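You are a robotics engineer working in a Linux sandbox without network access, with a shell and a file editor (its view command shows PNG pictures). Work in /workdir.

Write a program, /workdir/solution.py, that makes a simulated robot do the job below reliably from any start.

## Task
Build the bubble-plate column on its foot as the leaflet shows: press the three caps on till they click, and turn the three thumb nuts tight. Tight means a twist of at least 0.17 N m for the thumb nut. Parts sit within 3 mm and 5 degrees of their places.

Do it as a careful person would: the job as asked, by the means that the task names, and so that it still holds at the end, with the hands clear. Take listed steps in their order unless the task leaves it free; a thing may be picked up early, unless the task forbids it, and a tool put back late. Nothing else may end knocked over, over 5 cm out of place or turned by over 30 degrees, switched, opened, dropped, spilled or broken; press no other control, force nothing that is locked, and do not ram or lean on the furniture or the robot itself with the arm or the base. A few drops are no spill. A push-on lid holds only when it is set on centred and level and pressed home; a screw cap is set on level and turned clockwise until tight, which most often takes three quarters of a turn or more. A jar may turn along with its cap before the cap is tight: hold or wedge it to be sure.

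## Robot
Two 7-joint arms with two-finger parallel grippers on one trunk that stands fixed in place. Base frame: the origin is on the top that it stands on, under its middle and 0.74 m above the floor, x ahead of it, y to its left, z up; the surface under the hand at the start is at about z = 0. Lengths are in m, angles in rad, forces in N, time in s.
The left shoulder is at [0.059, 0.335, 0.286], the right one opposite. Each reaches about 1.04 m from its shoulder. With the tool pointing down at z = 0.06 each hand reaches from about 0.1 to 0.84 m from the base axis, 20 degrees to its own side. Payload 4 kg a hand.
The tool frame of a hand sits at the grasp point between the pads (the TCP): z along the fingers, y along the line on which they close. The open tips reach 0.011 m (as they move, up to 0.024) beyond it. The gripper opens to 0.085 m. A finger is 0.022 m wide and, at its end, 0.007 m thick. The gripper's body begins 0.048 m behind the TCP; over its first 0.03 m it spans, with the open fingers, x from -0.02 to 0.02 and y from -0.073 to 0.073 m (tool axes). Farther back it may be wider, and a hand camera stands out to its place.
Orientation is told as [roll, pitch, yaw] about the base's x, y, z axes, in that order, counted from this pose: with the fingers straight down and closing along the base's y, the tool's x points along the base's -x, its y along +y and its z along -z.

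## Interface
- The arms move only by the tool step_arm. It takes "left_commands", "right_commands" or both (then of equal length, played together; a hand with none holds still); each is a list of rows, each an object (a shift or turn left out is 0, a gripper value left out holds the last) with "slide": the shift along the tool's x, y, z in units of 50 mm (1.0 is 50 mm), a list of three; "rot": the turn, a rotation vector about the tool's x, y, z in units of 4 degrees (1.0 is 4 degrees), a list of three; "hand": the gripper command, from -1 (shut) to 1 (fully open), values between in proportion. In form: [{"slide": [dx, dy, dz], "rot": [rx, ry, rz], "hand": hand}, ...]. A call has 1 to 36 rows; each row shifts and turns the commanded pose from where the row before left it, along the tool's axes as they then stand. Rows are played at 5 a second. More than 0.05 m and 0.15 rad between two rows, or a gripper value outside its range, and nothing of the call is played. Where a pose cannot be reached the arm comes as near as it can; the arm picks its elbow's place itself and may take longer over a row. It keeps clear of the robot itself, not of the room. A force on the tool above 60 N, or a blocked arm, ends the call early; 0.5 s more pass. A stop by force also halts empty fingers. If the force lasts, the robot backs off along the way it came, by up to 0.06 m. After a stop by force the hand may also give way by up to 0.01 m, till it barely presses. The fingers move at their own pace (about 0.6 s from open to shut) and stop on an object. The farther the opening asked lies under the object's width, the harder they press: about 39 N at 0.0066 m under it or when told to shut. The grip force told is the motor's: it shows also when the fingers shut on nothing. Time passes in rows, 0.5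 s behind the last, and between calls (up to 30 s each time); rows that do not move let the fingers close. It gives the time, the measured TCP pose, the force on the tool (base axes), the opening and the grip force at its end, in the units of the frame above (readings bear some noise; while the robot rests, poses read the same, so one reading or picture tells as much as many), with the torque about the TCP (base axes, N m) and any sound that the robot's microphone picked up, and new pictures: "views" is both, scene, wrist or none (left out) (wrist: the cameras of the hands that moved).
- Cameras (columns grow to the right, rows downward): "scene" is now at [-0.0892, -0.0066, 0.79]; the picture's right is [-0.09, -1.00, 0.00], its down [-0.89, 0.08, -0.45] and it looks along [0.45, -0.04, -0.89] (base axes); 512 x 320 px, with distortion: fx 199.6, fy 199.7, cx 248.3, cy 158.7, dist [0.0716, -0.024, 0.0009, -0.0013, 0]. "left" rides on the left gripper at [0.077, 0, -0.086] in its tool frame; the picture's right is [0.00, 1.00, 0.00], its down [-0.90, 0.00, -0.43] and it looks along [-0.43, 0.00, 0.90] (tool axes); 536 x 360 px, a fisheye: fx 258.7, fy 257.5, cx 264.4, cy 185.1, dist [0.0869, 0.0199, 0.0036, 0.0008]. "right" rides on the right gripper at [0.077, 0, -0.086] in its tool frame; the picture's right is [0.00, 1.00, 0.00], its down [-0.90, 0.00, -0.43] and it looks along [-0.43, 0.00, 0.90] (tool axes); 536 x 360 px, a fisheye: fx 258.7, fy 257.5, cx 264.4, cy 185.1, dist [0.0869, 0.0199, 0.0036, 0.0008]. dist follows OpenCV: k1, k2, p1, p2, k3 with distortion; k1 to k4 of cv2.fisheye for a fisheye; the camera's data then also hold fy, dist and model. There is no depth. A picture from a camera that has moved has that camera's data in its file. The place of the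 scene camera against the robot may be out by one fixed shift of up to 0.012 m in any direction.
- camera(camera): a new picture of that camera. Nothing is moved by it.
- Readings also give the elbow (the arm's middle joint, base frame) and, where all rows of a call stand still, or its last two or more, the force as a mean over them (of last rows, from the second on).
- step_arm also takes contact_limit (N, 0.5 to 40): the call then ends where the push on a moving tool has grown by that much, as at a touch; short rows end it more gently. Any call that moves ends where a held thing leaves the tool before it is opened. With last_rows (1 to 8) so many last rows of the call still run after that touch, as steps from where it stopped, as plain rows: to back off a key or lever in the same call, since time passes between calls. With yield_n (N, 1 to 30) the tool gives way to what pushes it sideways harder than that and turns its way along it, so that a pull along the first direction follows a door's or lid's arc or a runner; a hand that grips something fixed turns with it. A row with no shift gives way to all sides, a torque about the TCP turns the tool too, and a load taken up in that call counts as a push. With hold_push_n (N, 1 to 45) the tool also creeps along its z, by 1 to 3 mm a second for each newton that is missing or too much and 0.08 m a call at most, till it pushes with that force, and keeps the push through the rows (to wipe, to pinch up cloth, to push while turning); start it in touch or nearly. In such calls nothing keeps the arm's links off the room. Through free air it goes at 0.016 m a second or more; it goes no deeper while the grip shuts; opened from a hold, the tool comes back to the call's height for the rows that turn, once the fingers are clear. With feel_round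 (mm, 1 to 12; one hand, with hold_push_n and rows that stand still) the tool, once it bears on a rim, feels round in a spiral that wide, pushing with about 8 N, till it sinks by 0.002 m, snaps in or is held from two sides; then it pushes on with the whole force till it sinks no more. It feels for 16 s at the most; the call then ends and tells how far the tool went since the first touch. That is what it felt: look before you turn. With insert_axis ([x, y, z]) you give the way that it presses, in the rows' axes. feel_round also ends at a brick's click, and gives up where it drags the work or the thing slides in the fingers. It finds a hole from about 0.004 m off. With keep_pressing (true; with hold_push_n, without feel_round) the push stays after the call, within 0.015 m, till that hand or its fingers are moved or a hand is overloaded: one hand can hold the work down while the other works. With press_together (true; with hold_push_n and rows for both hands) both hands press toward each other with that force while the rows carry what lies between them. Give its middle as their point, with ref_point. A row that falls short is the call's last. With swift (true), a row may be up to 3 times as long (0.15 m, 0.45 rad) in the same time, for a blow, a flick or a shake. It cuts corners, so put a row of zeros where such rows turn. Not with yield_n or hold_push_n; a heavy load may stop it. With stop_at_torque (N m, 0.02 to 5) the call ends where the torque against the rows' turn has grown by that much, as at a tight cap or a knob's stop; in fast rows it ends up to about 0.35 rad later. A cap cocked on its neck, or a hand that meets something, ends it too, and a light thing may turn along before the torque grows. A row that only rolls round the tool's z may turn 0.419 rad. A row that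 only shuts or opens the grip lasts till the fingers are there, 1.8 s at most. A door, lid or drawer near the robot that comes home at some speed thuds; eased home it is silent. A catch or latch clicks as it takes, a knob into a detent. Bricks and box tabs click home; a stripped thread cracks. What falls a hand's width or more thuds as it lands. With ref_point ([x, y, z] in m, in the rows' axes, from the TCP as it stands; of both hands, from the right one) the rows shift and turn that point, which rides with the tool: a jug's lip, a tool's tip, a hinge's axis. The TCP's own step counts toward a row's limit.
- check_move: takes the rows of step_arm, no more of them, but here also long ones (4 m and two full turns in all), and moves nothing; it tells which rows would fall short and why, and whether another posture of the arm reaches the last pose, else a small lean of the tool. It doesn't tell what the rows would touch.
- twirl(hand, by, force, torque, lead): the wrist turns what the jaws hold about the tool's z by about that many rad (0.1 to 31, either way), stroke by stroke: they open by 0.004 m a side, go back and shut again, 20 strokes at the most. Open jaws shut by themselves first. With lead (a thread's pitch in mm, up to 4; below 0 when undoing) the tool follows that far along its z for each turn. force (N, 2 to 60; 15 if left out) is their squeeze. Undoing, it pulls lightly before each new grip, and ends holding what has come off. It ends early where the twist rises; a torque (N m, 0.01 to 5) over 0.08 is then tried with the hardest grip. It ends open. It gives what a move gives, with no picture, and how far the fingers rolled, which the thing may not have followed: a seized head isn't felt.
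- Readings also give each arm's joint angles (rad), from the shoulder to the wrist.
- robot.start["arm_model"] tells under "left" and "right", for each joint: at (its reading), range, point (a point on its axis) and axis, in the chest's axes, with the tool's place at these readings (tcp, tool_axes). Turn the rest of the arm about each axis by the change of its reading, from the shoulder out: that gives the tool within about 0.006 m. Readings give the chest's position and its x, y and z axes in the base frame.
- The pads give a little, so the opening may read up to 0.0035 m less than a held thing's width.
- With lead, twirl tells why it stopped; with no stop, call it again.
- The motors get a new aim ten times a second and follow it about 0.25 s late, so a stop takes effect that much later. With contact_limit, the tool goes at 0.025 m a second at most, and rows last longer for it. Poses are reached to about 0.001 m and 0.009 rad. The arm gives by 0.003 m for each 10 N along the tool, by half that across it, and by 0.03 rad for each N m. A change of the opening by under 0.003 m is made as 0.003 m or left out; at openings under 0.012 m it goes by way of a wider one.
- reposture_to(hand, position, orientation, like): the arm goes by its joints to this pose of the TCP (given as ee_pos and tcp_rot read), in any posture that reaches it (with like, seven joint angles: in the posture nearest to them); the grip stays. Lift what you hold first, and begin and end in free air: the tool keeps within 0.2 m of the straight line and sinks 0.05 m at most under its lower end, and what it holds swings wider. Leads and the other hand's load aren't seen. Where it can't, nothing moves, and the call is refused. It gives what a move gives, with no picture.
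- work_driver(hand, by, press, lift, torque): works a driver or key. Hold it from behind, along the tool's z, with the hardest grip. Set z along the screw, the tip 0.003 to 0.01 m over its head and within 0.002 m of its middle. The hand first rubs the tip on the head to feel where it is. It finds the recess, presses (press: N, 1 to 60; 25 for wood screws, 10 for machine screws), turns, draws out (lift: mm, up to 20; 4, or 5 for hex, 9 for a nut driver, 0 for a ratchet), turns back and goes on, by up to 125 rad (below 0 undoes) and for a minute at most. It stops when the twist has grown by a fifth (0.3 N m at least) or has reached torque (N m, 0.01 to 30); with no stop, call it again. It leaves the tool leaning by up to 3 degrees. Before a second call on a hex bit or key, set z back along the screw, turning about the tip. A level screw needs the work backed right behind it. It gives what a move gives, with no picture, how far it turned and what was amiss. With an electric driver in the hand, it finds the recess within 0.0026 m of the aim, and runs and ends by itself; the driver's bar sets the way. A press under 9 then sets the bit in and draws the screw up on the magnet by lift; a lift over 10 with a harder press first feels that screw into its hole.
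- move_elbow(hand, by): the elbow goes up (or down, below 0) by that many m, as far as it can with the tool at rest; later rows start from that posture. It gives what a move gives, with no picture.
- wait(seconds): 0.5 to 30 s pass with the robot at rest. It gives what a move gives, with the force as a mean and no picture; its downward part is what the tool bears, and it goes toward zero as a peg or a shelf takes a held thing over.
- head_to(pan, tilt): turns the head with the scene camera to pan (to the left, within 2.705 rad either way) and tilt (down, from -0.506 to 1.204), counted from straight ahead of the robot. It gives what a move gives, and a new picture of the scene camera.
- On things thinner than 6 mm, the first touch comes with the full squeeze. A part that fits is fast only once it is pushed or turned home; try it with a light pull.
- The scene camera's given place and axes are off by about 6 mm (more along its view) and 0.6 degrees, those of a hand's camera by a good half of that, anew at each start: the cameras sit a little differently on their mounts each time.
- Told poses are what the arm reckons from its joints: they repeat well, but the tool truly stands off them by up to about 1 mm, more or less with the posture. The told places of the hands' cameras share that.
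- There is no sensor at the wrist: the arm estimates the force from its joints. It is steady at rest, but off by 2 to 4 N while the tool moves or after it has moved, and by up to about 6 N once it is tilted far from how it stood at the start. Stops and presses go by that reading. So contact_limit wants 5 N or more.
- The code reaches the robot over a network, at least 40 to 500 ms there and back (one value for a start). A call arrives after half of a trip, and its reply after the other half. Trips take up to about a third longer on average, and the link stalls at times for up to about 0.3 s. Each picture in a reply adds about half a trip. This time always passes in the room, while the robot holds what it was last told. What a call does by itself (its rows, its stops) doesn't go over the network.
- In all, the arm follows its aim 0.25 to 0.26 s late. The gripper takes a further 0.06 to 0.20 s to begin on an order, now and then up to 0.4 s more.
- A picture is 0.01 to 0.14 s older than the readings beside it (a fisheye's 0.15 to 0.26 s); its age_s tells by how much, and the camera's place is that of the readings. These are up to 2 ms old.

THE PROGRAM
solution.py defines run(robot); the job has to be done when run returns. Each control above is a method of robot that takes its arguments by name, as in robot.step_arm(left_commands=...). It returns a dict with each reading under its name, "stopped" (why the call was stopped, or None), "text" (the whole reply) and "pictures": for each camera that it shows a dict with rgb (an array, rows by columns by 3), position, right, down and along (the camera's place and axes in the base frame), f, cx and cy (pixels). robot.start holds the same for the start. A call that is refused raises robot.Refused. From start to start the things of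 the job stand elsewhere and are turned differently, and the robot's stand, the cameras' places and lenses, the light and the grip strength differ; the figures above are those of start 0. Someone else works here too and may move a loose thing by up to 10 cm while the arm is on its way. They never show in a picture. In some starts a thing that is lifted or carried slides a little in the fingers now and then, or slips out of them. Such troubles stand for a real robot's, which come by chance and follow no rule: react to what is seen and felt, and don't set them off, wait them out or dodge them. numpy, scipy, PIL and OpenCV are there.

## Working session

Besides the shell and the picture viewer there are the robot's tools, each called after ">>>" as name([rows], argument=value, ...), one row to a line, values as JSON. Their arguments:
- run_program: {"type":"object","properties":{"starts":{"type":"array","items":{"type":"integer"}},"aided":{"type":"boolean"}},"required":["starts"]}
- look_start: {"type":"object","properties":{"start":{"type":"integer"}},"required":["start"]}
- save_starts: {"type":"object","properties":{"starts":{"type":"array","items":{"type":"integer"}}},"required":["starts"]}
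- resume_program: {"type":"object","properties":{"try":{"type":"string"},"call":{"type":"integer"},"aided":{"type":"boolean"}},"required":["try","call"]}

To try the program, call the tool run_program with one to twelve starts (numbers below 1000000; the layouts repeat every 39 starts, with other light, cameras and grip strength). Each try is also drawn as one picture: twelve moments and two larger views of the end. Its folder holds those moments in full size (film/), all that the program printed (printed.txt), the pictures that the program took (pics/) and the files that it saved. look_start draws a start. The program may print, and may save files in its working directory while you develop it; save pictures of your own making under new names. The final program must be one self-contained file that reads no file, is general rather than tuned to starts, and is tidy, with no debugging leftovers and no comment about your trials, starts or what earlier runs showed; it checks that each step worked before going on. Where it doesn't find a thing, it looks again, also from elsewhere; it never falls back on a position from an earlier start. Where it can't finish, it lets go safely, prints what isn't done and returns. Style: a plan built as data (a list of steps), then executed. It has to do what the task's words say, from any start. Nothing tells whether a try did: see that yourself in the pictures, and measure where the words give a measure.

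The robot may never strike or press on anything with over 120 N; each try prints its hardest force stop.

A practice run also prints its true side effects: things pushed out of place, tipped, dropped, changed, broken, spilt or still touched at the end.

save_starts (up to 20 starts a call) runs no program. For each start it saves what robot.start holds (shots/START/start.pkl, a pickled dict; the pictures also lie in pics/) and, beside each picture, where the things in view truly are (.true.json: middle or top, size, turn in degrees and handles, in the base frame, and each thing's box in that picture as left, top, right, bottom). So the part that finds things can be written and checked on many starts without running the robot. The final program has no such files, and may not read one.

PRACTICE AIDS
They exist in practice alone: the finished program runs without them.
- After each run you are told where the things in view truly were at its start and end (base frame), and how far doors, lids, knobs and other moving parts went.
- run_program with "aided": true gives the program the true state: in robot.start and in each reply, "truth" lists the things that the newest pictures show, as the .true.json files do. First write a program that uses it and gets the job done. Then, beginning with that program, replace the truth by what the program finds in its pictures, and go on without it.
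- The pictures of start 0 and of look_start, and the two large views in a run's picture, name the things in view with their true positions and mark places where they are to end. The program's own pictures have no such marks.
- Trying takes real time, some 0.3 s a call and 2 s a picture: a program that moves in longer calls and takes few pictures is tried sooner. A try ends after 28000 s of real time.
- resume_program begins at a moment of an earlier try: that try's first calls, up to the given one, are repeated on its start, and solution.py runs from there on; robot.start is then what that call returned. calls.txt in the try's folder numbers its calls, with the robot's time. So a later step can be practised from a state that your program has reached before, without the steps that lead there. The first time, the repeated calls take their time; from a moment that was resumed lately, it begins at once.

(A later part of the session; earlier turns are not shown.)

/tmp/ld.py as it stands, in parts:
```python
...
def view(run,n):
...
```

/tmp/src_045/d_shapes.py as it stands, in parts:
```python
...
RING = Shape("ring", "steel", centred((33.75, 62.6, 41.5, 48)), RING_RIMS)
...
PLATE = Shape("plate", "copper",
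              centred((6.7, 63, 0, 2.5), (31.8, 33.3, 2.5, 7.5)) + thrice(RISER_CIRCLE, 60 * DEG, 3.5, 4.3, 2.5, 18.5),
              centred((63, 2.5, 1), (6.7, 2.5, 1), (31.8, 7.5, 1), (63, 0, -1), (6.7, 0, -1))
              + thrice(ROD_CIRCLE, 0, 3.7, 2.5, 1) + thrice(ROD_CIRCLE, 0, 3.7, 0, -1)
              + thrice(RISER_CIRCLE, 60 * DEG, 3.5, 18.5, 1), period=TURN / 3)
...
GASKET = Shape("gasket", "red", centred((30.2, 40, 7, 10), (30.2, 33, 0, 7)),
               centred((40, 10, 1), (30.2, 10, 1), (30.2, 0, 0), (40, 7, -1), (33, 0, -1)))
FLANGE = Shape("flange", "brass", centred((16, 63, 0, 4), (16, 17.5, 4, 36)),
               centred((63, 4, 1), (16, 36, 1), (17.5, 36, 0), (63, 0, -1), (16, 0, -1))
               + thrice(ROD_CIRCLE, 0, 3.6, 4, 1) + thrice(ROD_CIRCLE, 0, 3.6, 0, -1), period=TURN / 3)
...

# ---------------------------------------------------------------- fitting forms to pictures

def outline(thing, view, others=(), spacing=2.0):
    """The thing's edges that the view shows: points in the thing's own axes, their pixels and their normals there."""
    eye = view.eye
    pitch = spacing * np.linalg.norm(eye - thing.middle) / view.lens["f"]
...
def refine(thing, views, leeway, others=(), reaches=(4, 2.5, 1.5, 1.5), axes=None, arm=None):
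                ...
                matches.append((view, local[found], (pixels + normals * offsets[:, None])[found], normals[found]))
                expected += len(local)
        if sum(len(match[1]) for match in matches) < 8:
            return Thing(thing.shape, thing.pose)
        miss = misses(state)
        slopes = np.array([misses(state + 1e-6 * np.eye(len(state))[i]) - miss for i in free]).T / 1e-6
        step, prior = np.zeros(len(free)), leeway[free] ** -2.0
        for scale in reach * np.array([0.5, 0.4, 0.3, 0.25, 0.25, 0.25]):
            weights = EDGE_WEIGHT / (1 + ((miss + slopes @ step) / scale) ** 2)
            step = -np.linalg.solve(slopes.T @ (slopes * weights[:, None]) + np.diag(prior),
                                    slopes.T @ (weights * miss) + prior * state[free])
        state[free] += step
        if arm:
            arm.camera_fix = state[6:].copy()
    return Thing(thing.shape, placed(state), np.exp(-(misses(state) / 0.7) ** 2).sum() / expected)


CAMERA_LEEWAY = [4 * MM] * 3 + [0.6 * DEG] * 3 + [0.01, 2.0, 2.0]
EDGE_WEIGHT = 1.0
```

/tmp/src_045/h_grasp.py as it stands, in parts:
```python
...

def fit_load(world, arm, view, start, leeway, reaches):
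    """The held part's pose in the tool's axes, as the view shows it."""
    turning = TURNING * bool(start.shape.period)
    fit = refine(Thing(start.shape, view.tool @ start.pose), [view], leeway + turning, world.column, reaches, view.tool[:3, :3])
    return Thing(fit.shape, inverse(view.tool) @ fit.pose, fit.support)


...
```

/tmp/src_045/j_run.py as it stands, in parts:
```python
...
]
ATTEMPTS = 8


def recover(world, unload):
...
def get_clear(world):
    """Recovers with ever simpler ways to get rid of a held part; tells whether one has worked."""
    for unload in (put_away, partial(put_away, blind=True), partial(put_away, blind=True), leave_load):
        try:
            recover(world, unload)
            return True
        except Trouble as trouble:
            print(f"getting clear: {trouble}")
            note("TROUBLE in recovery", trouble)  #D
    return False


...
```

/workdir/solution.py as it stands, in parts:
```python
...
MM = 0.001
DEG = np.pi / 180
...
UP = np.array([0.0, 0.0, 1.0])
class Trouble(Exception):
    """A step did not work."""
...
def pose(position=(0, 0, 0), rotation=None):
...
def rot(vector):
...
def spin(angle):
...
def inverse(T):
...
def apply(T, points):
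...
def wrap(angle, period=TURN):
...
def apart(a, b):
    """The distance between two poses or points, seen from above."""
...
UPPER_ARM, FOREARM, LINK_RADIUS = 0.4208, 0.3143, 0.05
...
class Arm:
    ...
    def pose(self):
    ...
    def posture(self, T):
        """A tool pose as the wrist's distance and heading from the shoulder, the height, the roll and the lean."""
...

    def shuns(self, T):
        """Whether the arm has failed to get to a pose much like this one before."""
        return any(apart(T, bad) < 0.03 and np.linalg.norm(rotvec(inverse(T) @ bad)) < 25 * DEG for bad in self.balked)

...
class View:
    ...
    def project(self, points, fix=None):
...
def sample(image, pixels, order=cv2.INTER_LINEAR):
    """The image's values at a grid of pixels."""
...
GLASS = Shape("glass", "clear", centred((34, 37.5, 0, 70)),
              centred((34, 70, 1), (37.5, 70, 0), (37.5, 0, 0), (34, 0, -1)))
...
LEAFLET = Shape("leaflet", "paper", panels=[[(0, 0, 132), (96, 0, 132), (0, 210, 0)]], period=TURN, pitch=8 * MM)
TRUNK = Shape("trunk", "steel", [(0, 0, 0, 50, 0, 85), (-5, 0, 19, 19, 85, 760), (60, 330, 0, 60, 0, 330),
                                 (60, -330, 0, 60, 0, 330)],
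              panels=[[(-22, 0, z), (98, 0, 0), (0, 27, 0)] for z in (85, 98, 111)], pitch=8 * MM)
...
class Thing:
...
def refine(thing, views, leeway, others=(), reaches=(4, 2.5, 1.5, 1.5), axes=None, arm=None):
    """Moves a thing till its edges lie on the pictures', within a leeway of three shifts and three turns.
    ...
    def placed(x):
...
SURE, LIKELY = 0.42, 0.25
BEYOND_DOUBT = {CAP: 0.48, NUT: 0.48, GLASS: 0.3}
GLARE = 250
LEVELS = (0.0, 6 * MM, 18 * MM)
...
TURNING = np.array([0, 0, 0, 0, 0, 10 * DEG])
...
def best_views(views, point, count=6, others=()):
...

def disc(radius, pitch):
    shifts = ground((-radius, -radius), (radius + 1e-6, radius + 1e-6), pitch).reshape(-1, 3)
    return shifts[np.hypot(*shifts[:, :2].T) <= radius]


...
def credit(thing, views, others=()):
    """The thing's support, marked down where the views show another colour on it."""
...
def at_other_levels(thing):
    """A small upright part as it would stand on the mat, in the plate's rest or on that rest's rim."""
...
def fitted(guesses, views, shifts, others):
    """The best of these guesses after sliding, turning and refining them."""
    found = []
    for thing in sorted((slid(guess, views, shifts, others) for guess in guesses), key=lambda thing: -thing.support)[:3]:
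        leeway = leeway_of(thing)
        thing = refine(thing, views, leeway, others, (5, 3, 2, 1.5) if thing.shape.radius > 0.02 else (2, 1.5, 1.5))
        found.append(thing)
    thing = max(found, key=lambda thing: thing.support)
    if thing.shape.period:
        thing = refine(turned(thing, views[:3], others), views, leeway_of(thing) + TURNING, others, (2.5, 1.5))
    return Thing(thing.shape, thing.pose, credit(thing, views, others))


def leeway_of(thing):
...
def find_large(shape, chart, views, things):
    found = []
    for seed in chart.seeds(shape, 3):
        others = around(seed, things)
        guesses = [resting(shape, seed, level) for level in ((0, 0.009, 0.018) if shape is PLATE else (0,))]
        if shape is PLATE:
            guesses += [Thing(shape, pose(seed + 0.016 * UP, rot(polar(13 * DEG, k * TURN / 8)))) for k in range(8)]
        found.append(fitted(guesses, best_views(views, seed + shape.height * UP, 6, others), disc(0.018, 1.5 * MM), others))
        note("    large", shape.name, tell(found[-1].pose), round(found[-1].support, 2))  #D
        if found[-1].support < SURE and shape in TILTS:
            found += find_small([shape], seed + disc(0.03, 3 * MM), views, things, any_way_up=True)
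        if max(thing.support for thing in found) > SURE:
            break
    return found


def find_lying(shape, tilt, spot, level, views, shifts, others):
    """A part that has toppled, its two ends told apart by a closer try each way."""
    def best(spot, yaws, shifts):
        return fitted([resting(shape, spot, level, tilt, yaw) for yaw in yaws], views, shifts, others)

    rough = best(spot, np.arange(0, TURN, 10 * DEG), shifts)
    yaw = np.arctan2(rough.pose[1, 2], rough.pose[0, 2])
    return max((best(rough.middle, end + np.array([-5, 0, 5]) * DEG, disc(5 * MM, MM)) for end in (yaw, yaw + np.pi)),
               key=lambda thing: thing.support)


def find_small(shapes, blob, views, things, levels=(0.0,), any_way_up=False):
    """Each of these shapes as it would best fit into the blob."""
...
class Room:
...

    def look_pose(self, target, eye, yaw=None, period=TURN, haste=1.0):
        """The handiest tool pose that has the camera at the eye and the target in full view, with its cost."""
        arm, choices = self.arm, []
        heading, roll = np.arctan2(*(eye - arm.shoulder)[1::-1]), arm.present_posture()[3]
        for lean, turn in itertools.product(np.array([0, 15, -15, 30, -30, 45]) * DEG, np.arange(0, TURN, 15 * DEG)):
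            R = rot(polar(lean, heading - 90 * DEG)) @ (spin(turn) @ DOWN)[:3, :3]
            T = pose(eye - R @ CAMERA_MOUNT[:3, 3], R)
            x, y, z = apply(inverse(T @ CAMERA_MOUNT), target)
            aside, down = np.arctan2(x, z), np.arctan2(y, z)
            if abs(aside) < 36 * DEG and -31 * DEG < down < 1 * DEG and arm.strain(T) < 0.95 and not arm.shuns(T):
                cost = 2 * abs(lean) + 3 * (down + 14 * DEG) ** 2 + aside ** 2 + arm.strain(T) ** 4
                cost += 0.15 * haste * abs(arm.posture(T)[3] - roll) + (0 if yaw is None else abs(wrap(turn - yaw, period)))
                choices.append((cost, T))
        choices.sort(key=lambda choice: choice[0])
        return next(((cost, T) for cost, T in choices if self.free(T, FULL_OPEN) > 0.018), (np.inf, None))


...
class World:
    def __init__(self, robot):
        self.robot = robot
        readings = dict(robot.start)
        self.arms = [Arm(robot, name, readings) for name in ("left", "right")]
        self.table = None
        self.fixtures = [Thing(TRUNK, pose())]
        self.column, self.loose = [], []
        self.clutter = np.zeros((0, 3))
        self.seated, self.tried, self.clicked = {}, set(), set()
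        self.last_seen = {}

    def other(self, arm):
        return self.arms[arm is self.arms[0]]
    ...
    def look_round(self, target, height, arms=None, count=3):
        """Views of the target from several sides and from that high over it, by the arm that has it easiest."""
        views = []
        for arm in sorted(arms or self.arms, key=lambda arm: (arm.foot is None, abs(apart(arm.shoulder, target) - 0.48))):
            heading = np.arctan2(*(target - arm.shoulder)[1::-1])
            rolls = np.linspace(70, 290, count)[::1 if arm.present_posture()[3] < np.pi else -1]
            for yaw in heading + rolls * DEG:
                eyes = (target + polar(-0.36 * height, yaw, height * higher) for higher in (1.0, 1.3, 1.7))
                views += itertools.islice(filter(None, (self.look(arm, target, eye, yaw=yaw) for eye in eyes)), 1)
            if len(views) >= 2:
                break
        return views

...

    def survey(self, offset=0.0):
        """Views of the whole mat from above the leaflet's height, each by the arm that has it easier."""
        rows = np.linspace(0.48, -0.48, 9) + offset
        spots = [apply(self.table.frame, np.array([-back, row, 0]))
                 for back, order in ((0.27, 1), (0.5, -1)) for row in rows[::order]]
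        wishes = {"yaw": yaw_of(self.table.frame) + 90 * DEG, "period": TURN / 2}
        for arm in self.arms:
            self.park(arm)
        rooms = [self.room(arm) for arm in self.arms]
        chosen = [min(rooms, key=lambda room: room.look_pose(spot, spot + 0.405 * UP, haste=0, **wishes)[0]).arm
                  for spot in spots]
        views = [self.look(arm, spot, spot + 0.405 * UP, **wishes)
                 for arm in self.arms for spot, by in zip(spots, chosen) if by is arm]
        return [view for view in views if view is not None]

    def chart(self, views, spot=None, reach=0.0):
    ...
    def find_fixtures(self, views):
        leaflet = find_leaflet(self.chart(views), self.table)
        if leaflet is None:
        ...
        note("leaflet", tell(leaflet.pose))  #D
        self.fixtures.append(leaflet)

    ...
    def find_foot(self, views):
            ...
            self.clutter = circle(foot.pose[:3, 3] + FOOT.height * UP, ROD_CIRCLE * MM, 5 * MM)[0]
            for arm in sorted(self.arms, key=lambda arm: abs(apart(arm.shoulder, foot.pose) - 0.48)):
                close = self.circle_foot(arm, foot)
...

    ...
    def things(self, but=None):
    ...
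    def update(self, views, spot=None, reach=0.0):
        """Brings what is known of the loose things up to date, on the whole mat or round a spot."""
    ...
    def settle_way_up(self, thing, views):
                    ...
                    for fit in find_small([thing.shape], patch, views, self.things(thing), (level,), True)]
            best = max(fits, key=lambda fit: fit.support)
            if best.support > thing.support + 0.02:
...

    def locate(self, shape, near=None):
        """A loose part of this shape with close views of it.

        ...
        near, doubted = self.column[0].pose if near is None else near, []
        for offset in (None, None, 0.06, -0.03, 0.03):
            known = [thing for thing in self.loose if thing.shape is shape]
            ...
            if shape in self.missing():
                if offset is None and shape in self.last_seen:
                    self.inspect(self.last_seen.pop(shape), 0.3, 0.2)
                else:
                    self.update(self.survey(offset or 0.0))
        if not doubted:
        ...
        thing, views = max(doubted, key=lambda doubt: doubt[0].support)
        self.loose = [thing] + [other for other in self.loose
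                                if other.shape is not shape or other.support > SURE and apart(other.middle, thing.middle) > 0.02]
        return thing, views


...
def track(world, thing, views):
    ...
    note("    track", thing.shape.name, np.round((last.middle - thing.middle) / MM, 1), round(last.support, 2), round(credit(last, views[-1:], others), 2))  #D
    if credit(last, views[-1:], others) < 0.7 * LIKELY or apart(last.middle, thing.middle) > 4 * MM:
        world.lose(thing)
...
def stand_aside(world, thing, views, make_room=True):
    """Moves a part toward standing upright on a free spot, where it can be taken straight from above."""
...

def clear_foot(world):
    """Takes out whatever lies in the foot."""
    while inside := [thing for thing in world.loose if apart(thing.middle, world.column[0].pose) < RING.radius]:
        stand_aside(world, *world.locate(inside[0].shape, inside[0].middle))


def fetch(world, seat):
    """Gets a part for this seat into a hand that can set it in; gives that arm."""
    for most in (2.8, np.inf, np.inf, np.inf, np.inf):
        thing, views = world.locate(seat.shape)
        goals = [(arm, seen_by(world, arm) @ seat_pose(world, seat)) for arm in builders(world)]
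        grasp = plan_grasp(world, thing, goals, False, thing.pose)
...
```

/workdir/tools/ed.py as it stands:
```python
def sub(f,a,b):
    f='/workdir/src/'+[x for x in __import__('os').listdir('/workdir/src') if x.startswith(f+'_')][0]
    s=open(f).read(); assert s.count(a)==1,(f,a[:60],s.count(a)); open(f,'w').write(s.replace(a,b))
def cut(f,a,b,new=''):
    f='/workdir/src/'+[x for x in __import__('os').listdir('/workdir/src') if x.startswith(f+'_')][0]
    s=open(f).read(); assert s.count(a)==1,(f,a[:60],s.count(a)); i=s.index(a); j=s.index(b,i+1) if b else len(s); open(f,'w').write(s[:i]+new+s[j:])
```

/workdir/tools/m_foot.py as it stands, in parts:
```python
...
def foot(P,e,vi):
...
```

```bash
cd /workdir; python3 - <<'EOF'
import sys; sys.path.insert(0,'tools')
from ed import *
sub('e','GLARE = 250','STILL_THERE = {PLATE: 0.35, FLANGE: 0.35, GASKET: 0.35}\nGLARE = 250')
sub('h','''    if credit(last, views[-1:], others) < 0.7 * LIKELY or apart(last.middle, thing.middle) > 4 * MM:''',
'''    faded = credit(last, views[-1:], others) < STILL_THERE.get(thing.shape, 0.7 * LIKELY)
    if faded or apart(last.middle, thing.middle) > 4 * MM:''')
sub('g','self.fixtures.append(leaflet)','self.fixtures[1:] = [leaflet]')
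sub('g','        self.last_seen = {}\n','        self.last_seen = {}\n        self.survey_offsets = itertools.cycle((0.0, 0.06, -0.03, 0.03))\n')
sub('g','''    def survey(self, offset=0.0):
        """Views of the whole mat from above the leaflet's height, each by the arm that has it easier."""
        rows = np.linspace(0.48, -0.48, 9) + offset''','''    def survey(self):
        """Views of the whole mat from above the leaflet's height, and from other places than the time before."""
        rows = np.linspace(0.48, -0.48, 9) + next(self.survey_offsets)''')
sub('g','for offset in (None, None, 0.06, -0.03, 0.03):','for attempt in range(5):')
sub('g','if offset is None and shape in self.last_seen:','if attempt < 2 and shape in self.last_seen:')
sub('g','self.update(self.survey(offset or 0.0))','self.update(self.survey())')
cut('i','def clear_foot(world):','def fetch(','''def clear_foot(world):
    """Takes out whatever lies in the foot."""
    for _ in range(6):
        inside = [thing for thing in world.loose if apart(thing.middle, world.column[0].pose) < RING.radius]
        if not inside:
            return
        stand_aside(world, *world.locate(inside[0].shape, inside[0].middle))
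    raise Trouble("something stays in the foot")


''')
sub('d','weights = EDGE_WEIGHT / (1','weights = 1 / (1')
cut('d','\n\nCAMERA_LEEWAY = ',None,'')
sub('d','''# ---------------------------------------------------------------- fitting forms to pictures
''','''# ---------------------------------------------------------------- fitting forms to pictures

CAMERA_LEEWAY = [4 * MM] * 3 + [0.6 * DEG] * 3 + [0.01, 2.0, 2.0]

''')
sub('j','ATTEMPTS = 8\n','ATTEMPTS = 8\nFAILURES = Trouble, ValueError, cv2.error  # the last two come of views with nothing usable in them\n')
s=open('src/j_run.py').read().replace('except Trouble as trouble','except FAILURES as trouble'); open('src/j_run.py','w').write(s)
EOF
python3 tools/build.py --final; tail -c 300 src/d_shapes.py | cat -A | tail -3; cat > tools/unused.py <<'EOF'
import ast,re,collections
s=open('/workdir/solution.py').read(); t=ast.parse(s)
cnt=collections.Counter(re.findall(r'\w+',s))
for n in ast.walk(t):
    names=[]
    if isinstance(n,(ast.FunctionDef,ast.ClassDef)): names=[n.name]
    elif isinstance(n,ast.Name) and isinstance(n.ctx,ast.Store): names=[n.id]
    elif isinstance(n,ast.Attribute) and isinstance(n.ctx,ast.Store): names=[n.attr]
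    elif isinstance(n,ast.alias): names=[(n.asname or n.name)]
    for x in names:
        if cnt[x]<2: print('once',x,n.lineno)
    if isinstance(n,ast.FunctionDef):
        st={m.id for m in ast.walk(n) if isinstance(m,ast.Name) and isinstance(m.ctx,ast.Store)}|{a.arg for a in n.args.args}
        ld={m.id for m in ast.walk(n) if isinstance(m,ast.Name) and isinstance(m.ctx,ast.Load)}
        for x in st-ld-{'_','self'}: print('unused local',x,'in',n.name)
import builtins
g={n.id for n in ast.walk(t) if isinstance(n,ast.Name) and isinstance(n.ctx,ast.Store)}|{n.name for n in ast.walk(t) if isinstance(n,(ast.FunctionDef,ast.ClassDef,ast.ExceptHandler))}|{a.arg for a in ast.walk(t) if isinstance(a,ast.arg)}|{(n.asname or n.name) for n in ast.walk(t) if isinstance(n,ast.alias)}|set(dir(builtins))
print('undefined',{n.id for n in ast.walk(t) if isinstance(n,ast.Name)}-g)
for i,l in enumerate(s.split('\n'),1):
    if len(l)>120: print(i,len(l),l)
print(len(s.split('\n')),'lines')
EOF
python3 tools/unused.py
```

```text
        if arm:$
            arm.camera_fix = state[6:].copy()$
    return Thing(thing.shape, placed(state), np.exp(-(misses(state) / 0.7) ** 2).sum() / expected)$
unused local arm in fit_load
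undefined set()
250 121         return np.vstack([hand, links]), np.r_[0.06, 0.1, 0.1, 0.1, 0.06, 0.06, 0.06, [LINK_RADIUS + 0.025] * len(links)]
697 121             total += (sample(view.grain, view.project(apply(thing.pose, local) + shifts[:, None])) * doubled).sum((1, 2))
732 121         return np.concatenate([((view.project(apply(placed(x), local), x[6:] if arm else None) - found) * normals).sum(1)
862 121             best = response[cell], Thing(LEAFLET, pose(chart.points[cell] * [1, 1, 0]) @ spin(yaw) @ pose([0.092, 0, 0]))
871 124     return sorted(filter(shows, views), key=lambda view: ((view.eye - point) ** 2).sum() / abs(view.eye - point)[2])[:count]
922 121     for thing in sorted((slid(guess, views, shifts, others) for guess in guesses), key=lambda thing: -thing.support)[:3]:
939 122     return [thing for thing in things if apart(thing.pose, spot) < thing.shape.radius + 0.11 and thing.shape is not TRUNK]
979 124         found.append(fitted(guesses, best_views(views, seed + shape.height * UP, 6, others), disc(0.018, 1.5 * MM), others))
1047 121         """The nearest pose along this way that is higher than a loose part can be, and as clear of things as it gets."""
1146 124                 cost += 0.15 * haste * abs(arm.posture(T)[3] - roll) + (0 if yaw is None else abs(wrap(turn - yaw, period)))
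1214 122         for arm in sorted(arms or self.arms, key=lambda arm: (arm.foot is None, abs(apart(arm.shoulder, target) - 0.48))):
1318 155                 again = fitted([thing, *at_other_levels(thing)], best_views(views, thing.middle + thing.shape.middle, 6, others), disc(4 * MM, MM), others)
1335 125                 found += find_small(shapes, self.column[0].pose[:3, 3] + disc(0.028, 2 * MM), views, self.things(), (0.008,))
1406 129                                 if other.shape is not shape or other.support > SURE and apart(other.middle, thing.middle) > 0.02]
1468 130     for strip, lean, depth in itertools.product(hold.strips * slanted, range(-hold.most_lean, hold.most_lean + 1, 15), (8, 5, 2)):
1531 128     fit = refine(Thing(start.shape, view.tool @ start.pose), [view], leeway + turning, world.column, reaches, view.tool[:3, :3])
1573 126     pitched = (Thing(shape, view.tool @ pose(rotation=rot([0, pitch * DEG, 0])) @ before.pose) for pitch in range(-20, 21, 4))
1704 123     """Grasps that stand the thing on a free spot, then grasps that lay it there such that the next one can stand it up."""
1735 126         space = {other: apart(other.middle, thing.middle) - other.shape.radius for other in world.loose if other is not thing}
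1799 121     fit = max((refine(slid(Thing(seat.shape, frame @ goal), views, band, others), views, leeway, others, (2.5, 1.5, 1.5))
1801 124     fit = Thing(fit.shape, inverse(frame) @ fit.pose, credit(fit, views, others) if fit.shape is not GLASS else fit.support)
1810 125     world.loose = [thing for thing in world.loose if thing.shape is not fit.shape or apart(thing.middle, fit.middle) > 0.015]
2068 lines
```

```bash
cd /workdir; python3 - <<'EOF'
import sys; sys.path.insert(0,'tools')
from ed import *
sub('b','''        return np.vstack([hand, links]), np.r_[0.06, 0.1, 0.1, 0.1, 0.06, 0.06, 0.06, [LINK_RADIUS + 0.025] * len(links)]''',
'''        radii = [0.06, 0.1, 0.1, 0.1, 0.06, 0.06, 0.06] + [LINK_RADIUS + 0.025] * len(links)
        return np.vstack([hand, links]), np.array(radii)''')
sub('d','''            total += (sample(view.grain, view.project(apply(thing.pose, local) + shifts[:, None])) * doubled).sum((1, 2))''',
'''            pixels = view.project(apply(thing.pose, local) + shifts[:, None])
            total += (sample(view.grain, pixels) * doubled).sum((1, 2))''')
sub('d','''        return np.concatenate([((view.project(apply(placed(x), local), x[6:] if arm else None) - found) * normals).sum(1)
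''','''        fix = x[6:] if arm else None
        return np.concatenate([((view.project(apply(placed(x), local), fix) - found) * normals).sum(1)
''')
sub('e','''            best = response[cell], Thing(LEAFLET, pose(chart.points[cell] * [1, 1, 0]) @ spin(yaw) @ pose([0.092, 0, 0]))''',
'''            edge = pose(chart.points[cell] * [1, 1, 0]) @ spin(yaw)
            best = response[cell], Thing(LEAFLET, edge @ pose([0.092, 0, 0]))''')
sub('e','''    return sorted(filter(shows, views), key=lambda view: ((view.eye - point) ** 2).sum() / abs(view.eye - point)[2])[:count]''',
'''    def coarseness(view):
        return ((view.eye - point) ** 2).sum() / abs(view.eye - point)[2]

    return sorted(filter(shows, views), key=coarseness)[:count]''')
sub('e','''    found = []
    for thing in sorted((slid(guess, views, shifts, others) for guess in guesses), key=lambda thing: -thing.support)[:3]:
        leeway = leeway_of(thing)
        thing = refine(thing, views, leeway, others, (5, 3, 2, 1.5) if thing.shape.radius > 0.02 else (2, 1.5, 1.5))
        found.append(thing)
    thing = max(found, key=lambda thing: thing.support)
''','''    rough = sorted((slid(guess, views, shifts, others) for guess in guesses), key=lambda thing: -thing.support)[:3]
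    reaches = (5, 3, 2, 1.5) if rough[0].shape.radius > 0.02 else (2, 1.5, 1.5)
    thing = likeliest(refine(thing, views, leeway_of(thing), others, reaches) for thing in rough)
''')
sub('e','''def disc(radius, pitch):''','''def likeliest(things):
    return max(things, key=lambda thing: thing.support)


def disc(radius, pitch):''')
sub('e','''    return [thing for thing in things if apart(thing.pose, spot) < thing.shape.radius + 0.11 and thing.shape is not TRUNK]''',
'''    return [thing for thing in things
            if apart(thing.pose, spot) < thing.shape.radius + 0.11 and thing.shape is not TRUNK]''')
sub('e','''        found.append(fitted(guesses, best_views(views, seed + shape.height * UP, 6, others), disc(0.018, 1.5 * MM), others))''',
'''        near = best_views(views, seed + shape.height * UP, 6, others)
        found.append(fitted(guesses, near, disc(0.018, 1.5 * MM), others))''')
sub('e','''        if max(thing.support for thing in found) > SURE:''','''        if likeliest(found).support > SURE:''')
sub('e','''    return max((best(rough.middle, end + np.array([-5, 0, 5]) * DEG, disc(5 * MM, MM)) for end in (yaw, yaw + np.pi)),
               key=lambda thing: thing.support)''','''    return likeliest(best(rough.middle, end + np.array([-5, 0, 5]) * DEG, disc(5 * MM, MM))
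                     for end in (yaw, yaw + np.pi))''')
sub('f','''"""The nearest pose along this way that is higher than a loose part can be, and as clear of things as it gets."""''',
'''"""The nearest pose along this way that is higher than a loose part can be, and as clear as it gets."""''')
sub('f','''                cost += 0.15 * haste * abs(arm.posture(T)[3] - roll) + (0 if yaw is None else abs(wrap(turn - yaw, period)))''',
'''                cost += 0.15 * haste * abs(arm.posture(T)[3] - roll) + abs(wrap(turn - yaw, period))''')
sub('f','def look_pose(self, target, eye, yaw=None,','def look_pose(self, target, eye, yaw,')
sub('g','''        views = []
        for arm in sorted(arms or self.arms, key=lambda arm: (arm.foot is None, abs(apart(arm.shoulder, target) - 0.48))):''',
'''        views = []
        for arm in sorted(arms or self.arms, key=lambda arm: (arm.foot is None, arm.stretch(target))):''')
sub('g','''key=lambda arm: abs(apart(arm.shoulder, foot.pose) - 0.48)):''','''key=lambda arm: arm.stretch(foot.pose)):''')
sub('b','''    def shuns(self, T):''','''    def stretch(self, place):
        """How far a place is from where this arm works best."""
        return abs(apart(self.shoulder, place) - 0.48)

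    def shuns(self, T):''')
sub('g','''                again = fitted([thing, *at_other_levels(thing)], best_views(views, thing.middle + thing.shape.middle, 6, others), disc(4 * MM, MM), others)''',
'''                near = best_views(views, thing.middle + thing.shape.middle, 6, others)
                again = fitted([thing, *at_other_levels(thing)], near, disc(4 * MM, MM), others)''')
sub('g','''                found += find_small(shapes, self.column[0].pose[:3, 3] + disc(0.028, 2 * MM), views, self.things(), (0.008,))''',
'''                hollow = self.column[0].pose[:3, 3] + disc(0.028, 2 * MM)
                found += find_small(shapes, hollow, views, self.things(), (0.008,))''')
sub('g','''            best = max(fits, key=lambda fit: fit.support)''','''            best = likeliest(fits)''')
sub('g','''        self.loose = [thing] + [other for other in self.loose
                                if other.shape is not shape or other.support > SURE and apart(other.middle, thing.middle) > 0.02]''',
'''        self.loose = [thing] + [other for other in self.loose if other.shape is not shape
                                or other.support > SURE and apart(other.middle, thing.middle) > 0.02]''')
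sub('h','''    for strip, lean, depth in itertools.product(hold.strips * slanted, range(-hold.most_lean, hold.most_lean + 1, 15), (8, 5, 2)):''',
'''    leans = range(-hold.most_lean, hold.most_lean + 1, 15) if slanted else ()
    for strip, lean, depth in itertools.product(hold.strips, leans, (8, 5, 2)):''')
sub('h','''    turning = TURNING * bool(start.shape.period)
    fit = refine(Thing(start.shape, view.tool @ start.pose), [view], leeway + turning, world.column, reaches, view.tool[:3, :3])''',
'''    leeway = leeway + TURNING * bool(start.shape.period)
    fit = refine(Thing(start.shape, view.tool @ start.pose), [view], leeway, world.column, reaches, view.tool[:3, :3])''')
s=open('src/h_grasp.py').read().replace('fit_load(world, arm, view','fit_load(world, view'); open('src/h_grasp.py','w').write(s)
sub('h','''        fits = (fit_load(world, view, Thing(shape, guess), leeway, reaches) for guess in guesses)
        return max(fits, key=lambda fit: fit.support)

    pitched = (Thing(shape, view.tool @ pose(rotation=rot([0, pitch * DEG, 0])) @ before.pose) for pitch in range(-20, 21, 4))
    anywhere = max((slid(guess, [view], shifts, world.column) for guess in pitched), key=lambda guess: guess.support)''',
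'''        return likeliest(fit_load(world, view, Thing(shape, guess), leeway, reaches) for guess in guesses)

    pitched = (view.tool @ pose(rotation=rot([0, pitch * DEG, 0])) @ before.pose for pitch in range(-20, 21, 4))
    anywhere = likeliest(slid(Thing(shape, guess), [view], shifts, world.column) for guess in pitched)''')
sub('h','''"""Grasps that stand the thing on a free spot, then grasps that lay it there such that the next one can stand it up."""''',
'''"""Grasps that stand the thing on a free spot, then grasps that lay it there for the next one to stand it up."""''')
sub('h','''        space = {other: apart(other.middle, thing.middle) - other.shape.radius for other in world.loose if other is not thing}''',
'''        space = {other: apart(other.middle, thing.middle) - other.shape.radius
                 for other in world.loose if other is not thing}''')
sub('i','''    fit = max((refine(slid(Thing(seat.shape, frame @ goal), views, band, others), views, leeway, others, (2.5, 1.5, 1.5))
               for band in shifts), key=lambda thing: thing.support)
    fit = Thing(fit.shape, inverse(frame) @ fit.pose, credit(fit, views, others) if fit.shape is not GLASS else fit.support)''',
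'''    guesses = (slid(Thing(seat.shape, frame @ goal), views, band, others) for band in shifts)
    fit = likeliest(refine(guess, views, leeway, others, (2.5, 1.5, 1.5)) for guess in guesses)
    fit = Thing(fit.shape, inverse(frame) @ fit.pose, fit.support if fit.shape is GLASS else credit(fit, views, others))''')
sub('i','''    world.loose = [thing for thing in world.loose if thing.shape is not fit.shape or apart(thing.middle, fit.middle) > 0.015]''',
'''    world.loose = [thing for thing in world.loose
                   if thing.shape is not fit.shape or apart(thing.middle, fit.middle) > 0.015]''')
EOF
grep -n "look_pose(\|self.look(" src/*.py | cut -c1-170; python3 tools/build.py --final; python3 tools/unused.py; grep -n "#" solution.py | grep -v "^[0-9]*:# ----"; python3 -c "import ast;ast.parse(open('solution.py').read())"; sed -n 1,22p solution.py; tail -20 solution.py
```

```text
src/f_room.py:126:    def look_pose(self, target, eye, yaw, period=TURN, haste=1.0):
src/g_world.py:56:        _, T = room.look_pose(target, eye, **wishes)
src/g_world.py:70:                views += itertools.islice(filter(None, (self.look(arm, target, eye, yaw=yaw) for eye in eyes)), 1)
src/g_world.py:91:        chosen = [min(rooms, key=lambda room: room.look_pose(spot, spot + 0.405 * UP, haste=0, **wishes)[0]).arm
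src/g_world.py:93:        views = [self.look(arm, spot, spot + 0.405 * UP, **wishes)
src/g_world.py:120:            views.append(self.look(arm, ring, ring + height * apply(spin(yaw), np.array([-ahead, aside, 1])), yaw=yaw))
undefined set()
2086 lines
1722:        world.arms[0].rest()  # planning takes a while, and the link to the robot should not fall silent
2026:FAILURES = Trouble, ValueError, cv2.error  # the last two come of views with nothing usable in them
"""Builds the bubble-plate column on its foot: plate, pipe, three caps, glass, gasket, flange and three thumb nuts.

Lengths are in metres, angles in radians, poses are 4 x 4 matrices in the base frame.
"""
import itertools
from contextlib import suppress
from dataclasses import dataclass, replace
from functools import cached_property, lru_cache, partial

import cv2
import numpy as np
from scipy import ndimage
from scipy.spatial import cKDTree
from scipy.spatial.distance import cdist
from scipy.spatial.transform import Rotation

MM = 0.001
DEG = np.pi / 180
TURN = 2 * np.pi
UP = np.array([0.0, 0.0, 1.0])


            break
    return False


def stand_back(world):
    for arm in world.arms:
        if arm.load:
            leave_load(world, arm)
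        world.park(arm)


def run(robot):
    world = World(robot)
    done = len(list(itertools.takewhile(lambda step: perform(world, *step), PLAN)))
    if world.table is not None:
        perform(world, "take the hands away", stand_back)
    if done < len(PLAN):
        print("Not done: " + "; ".join(title for title, *_ in PLAN[done:]))
    else:
        print("The column is built: all three caps clicked and all three nuts are tight.")
```

```bash
cd /workdir; cp -r src /tmp/src_051; cp solution.py /tmp/final_051.py
```

```text
(no output)
```

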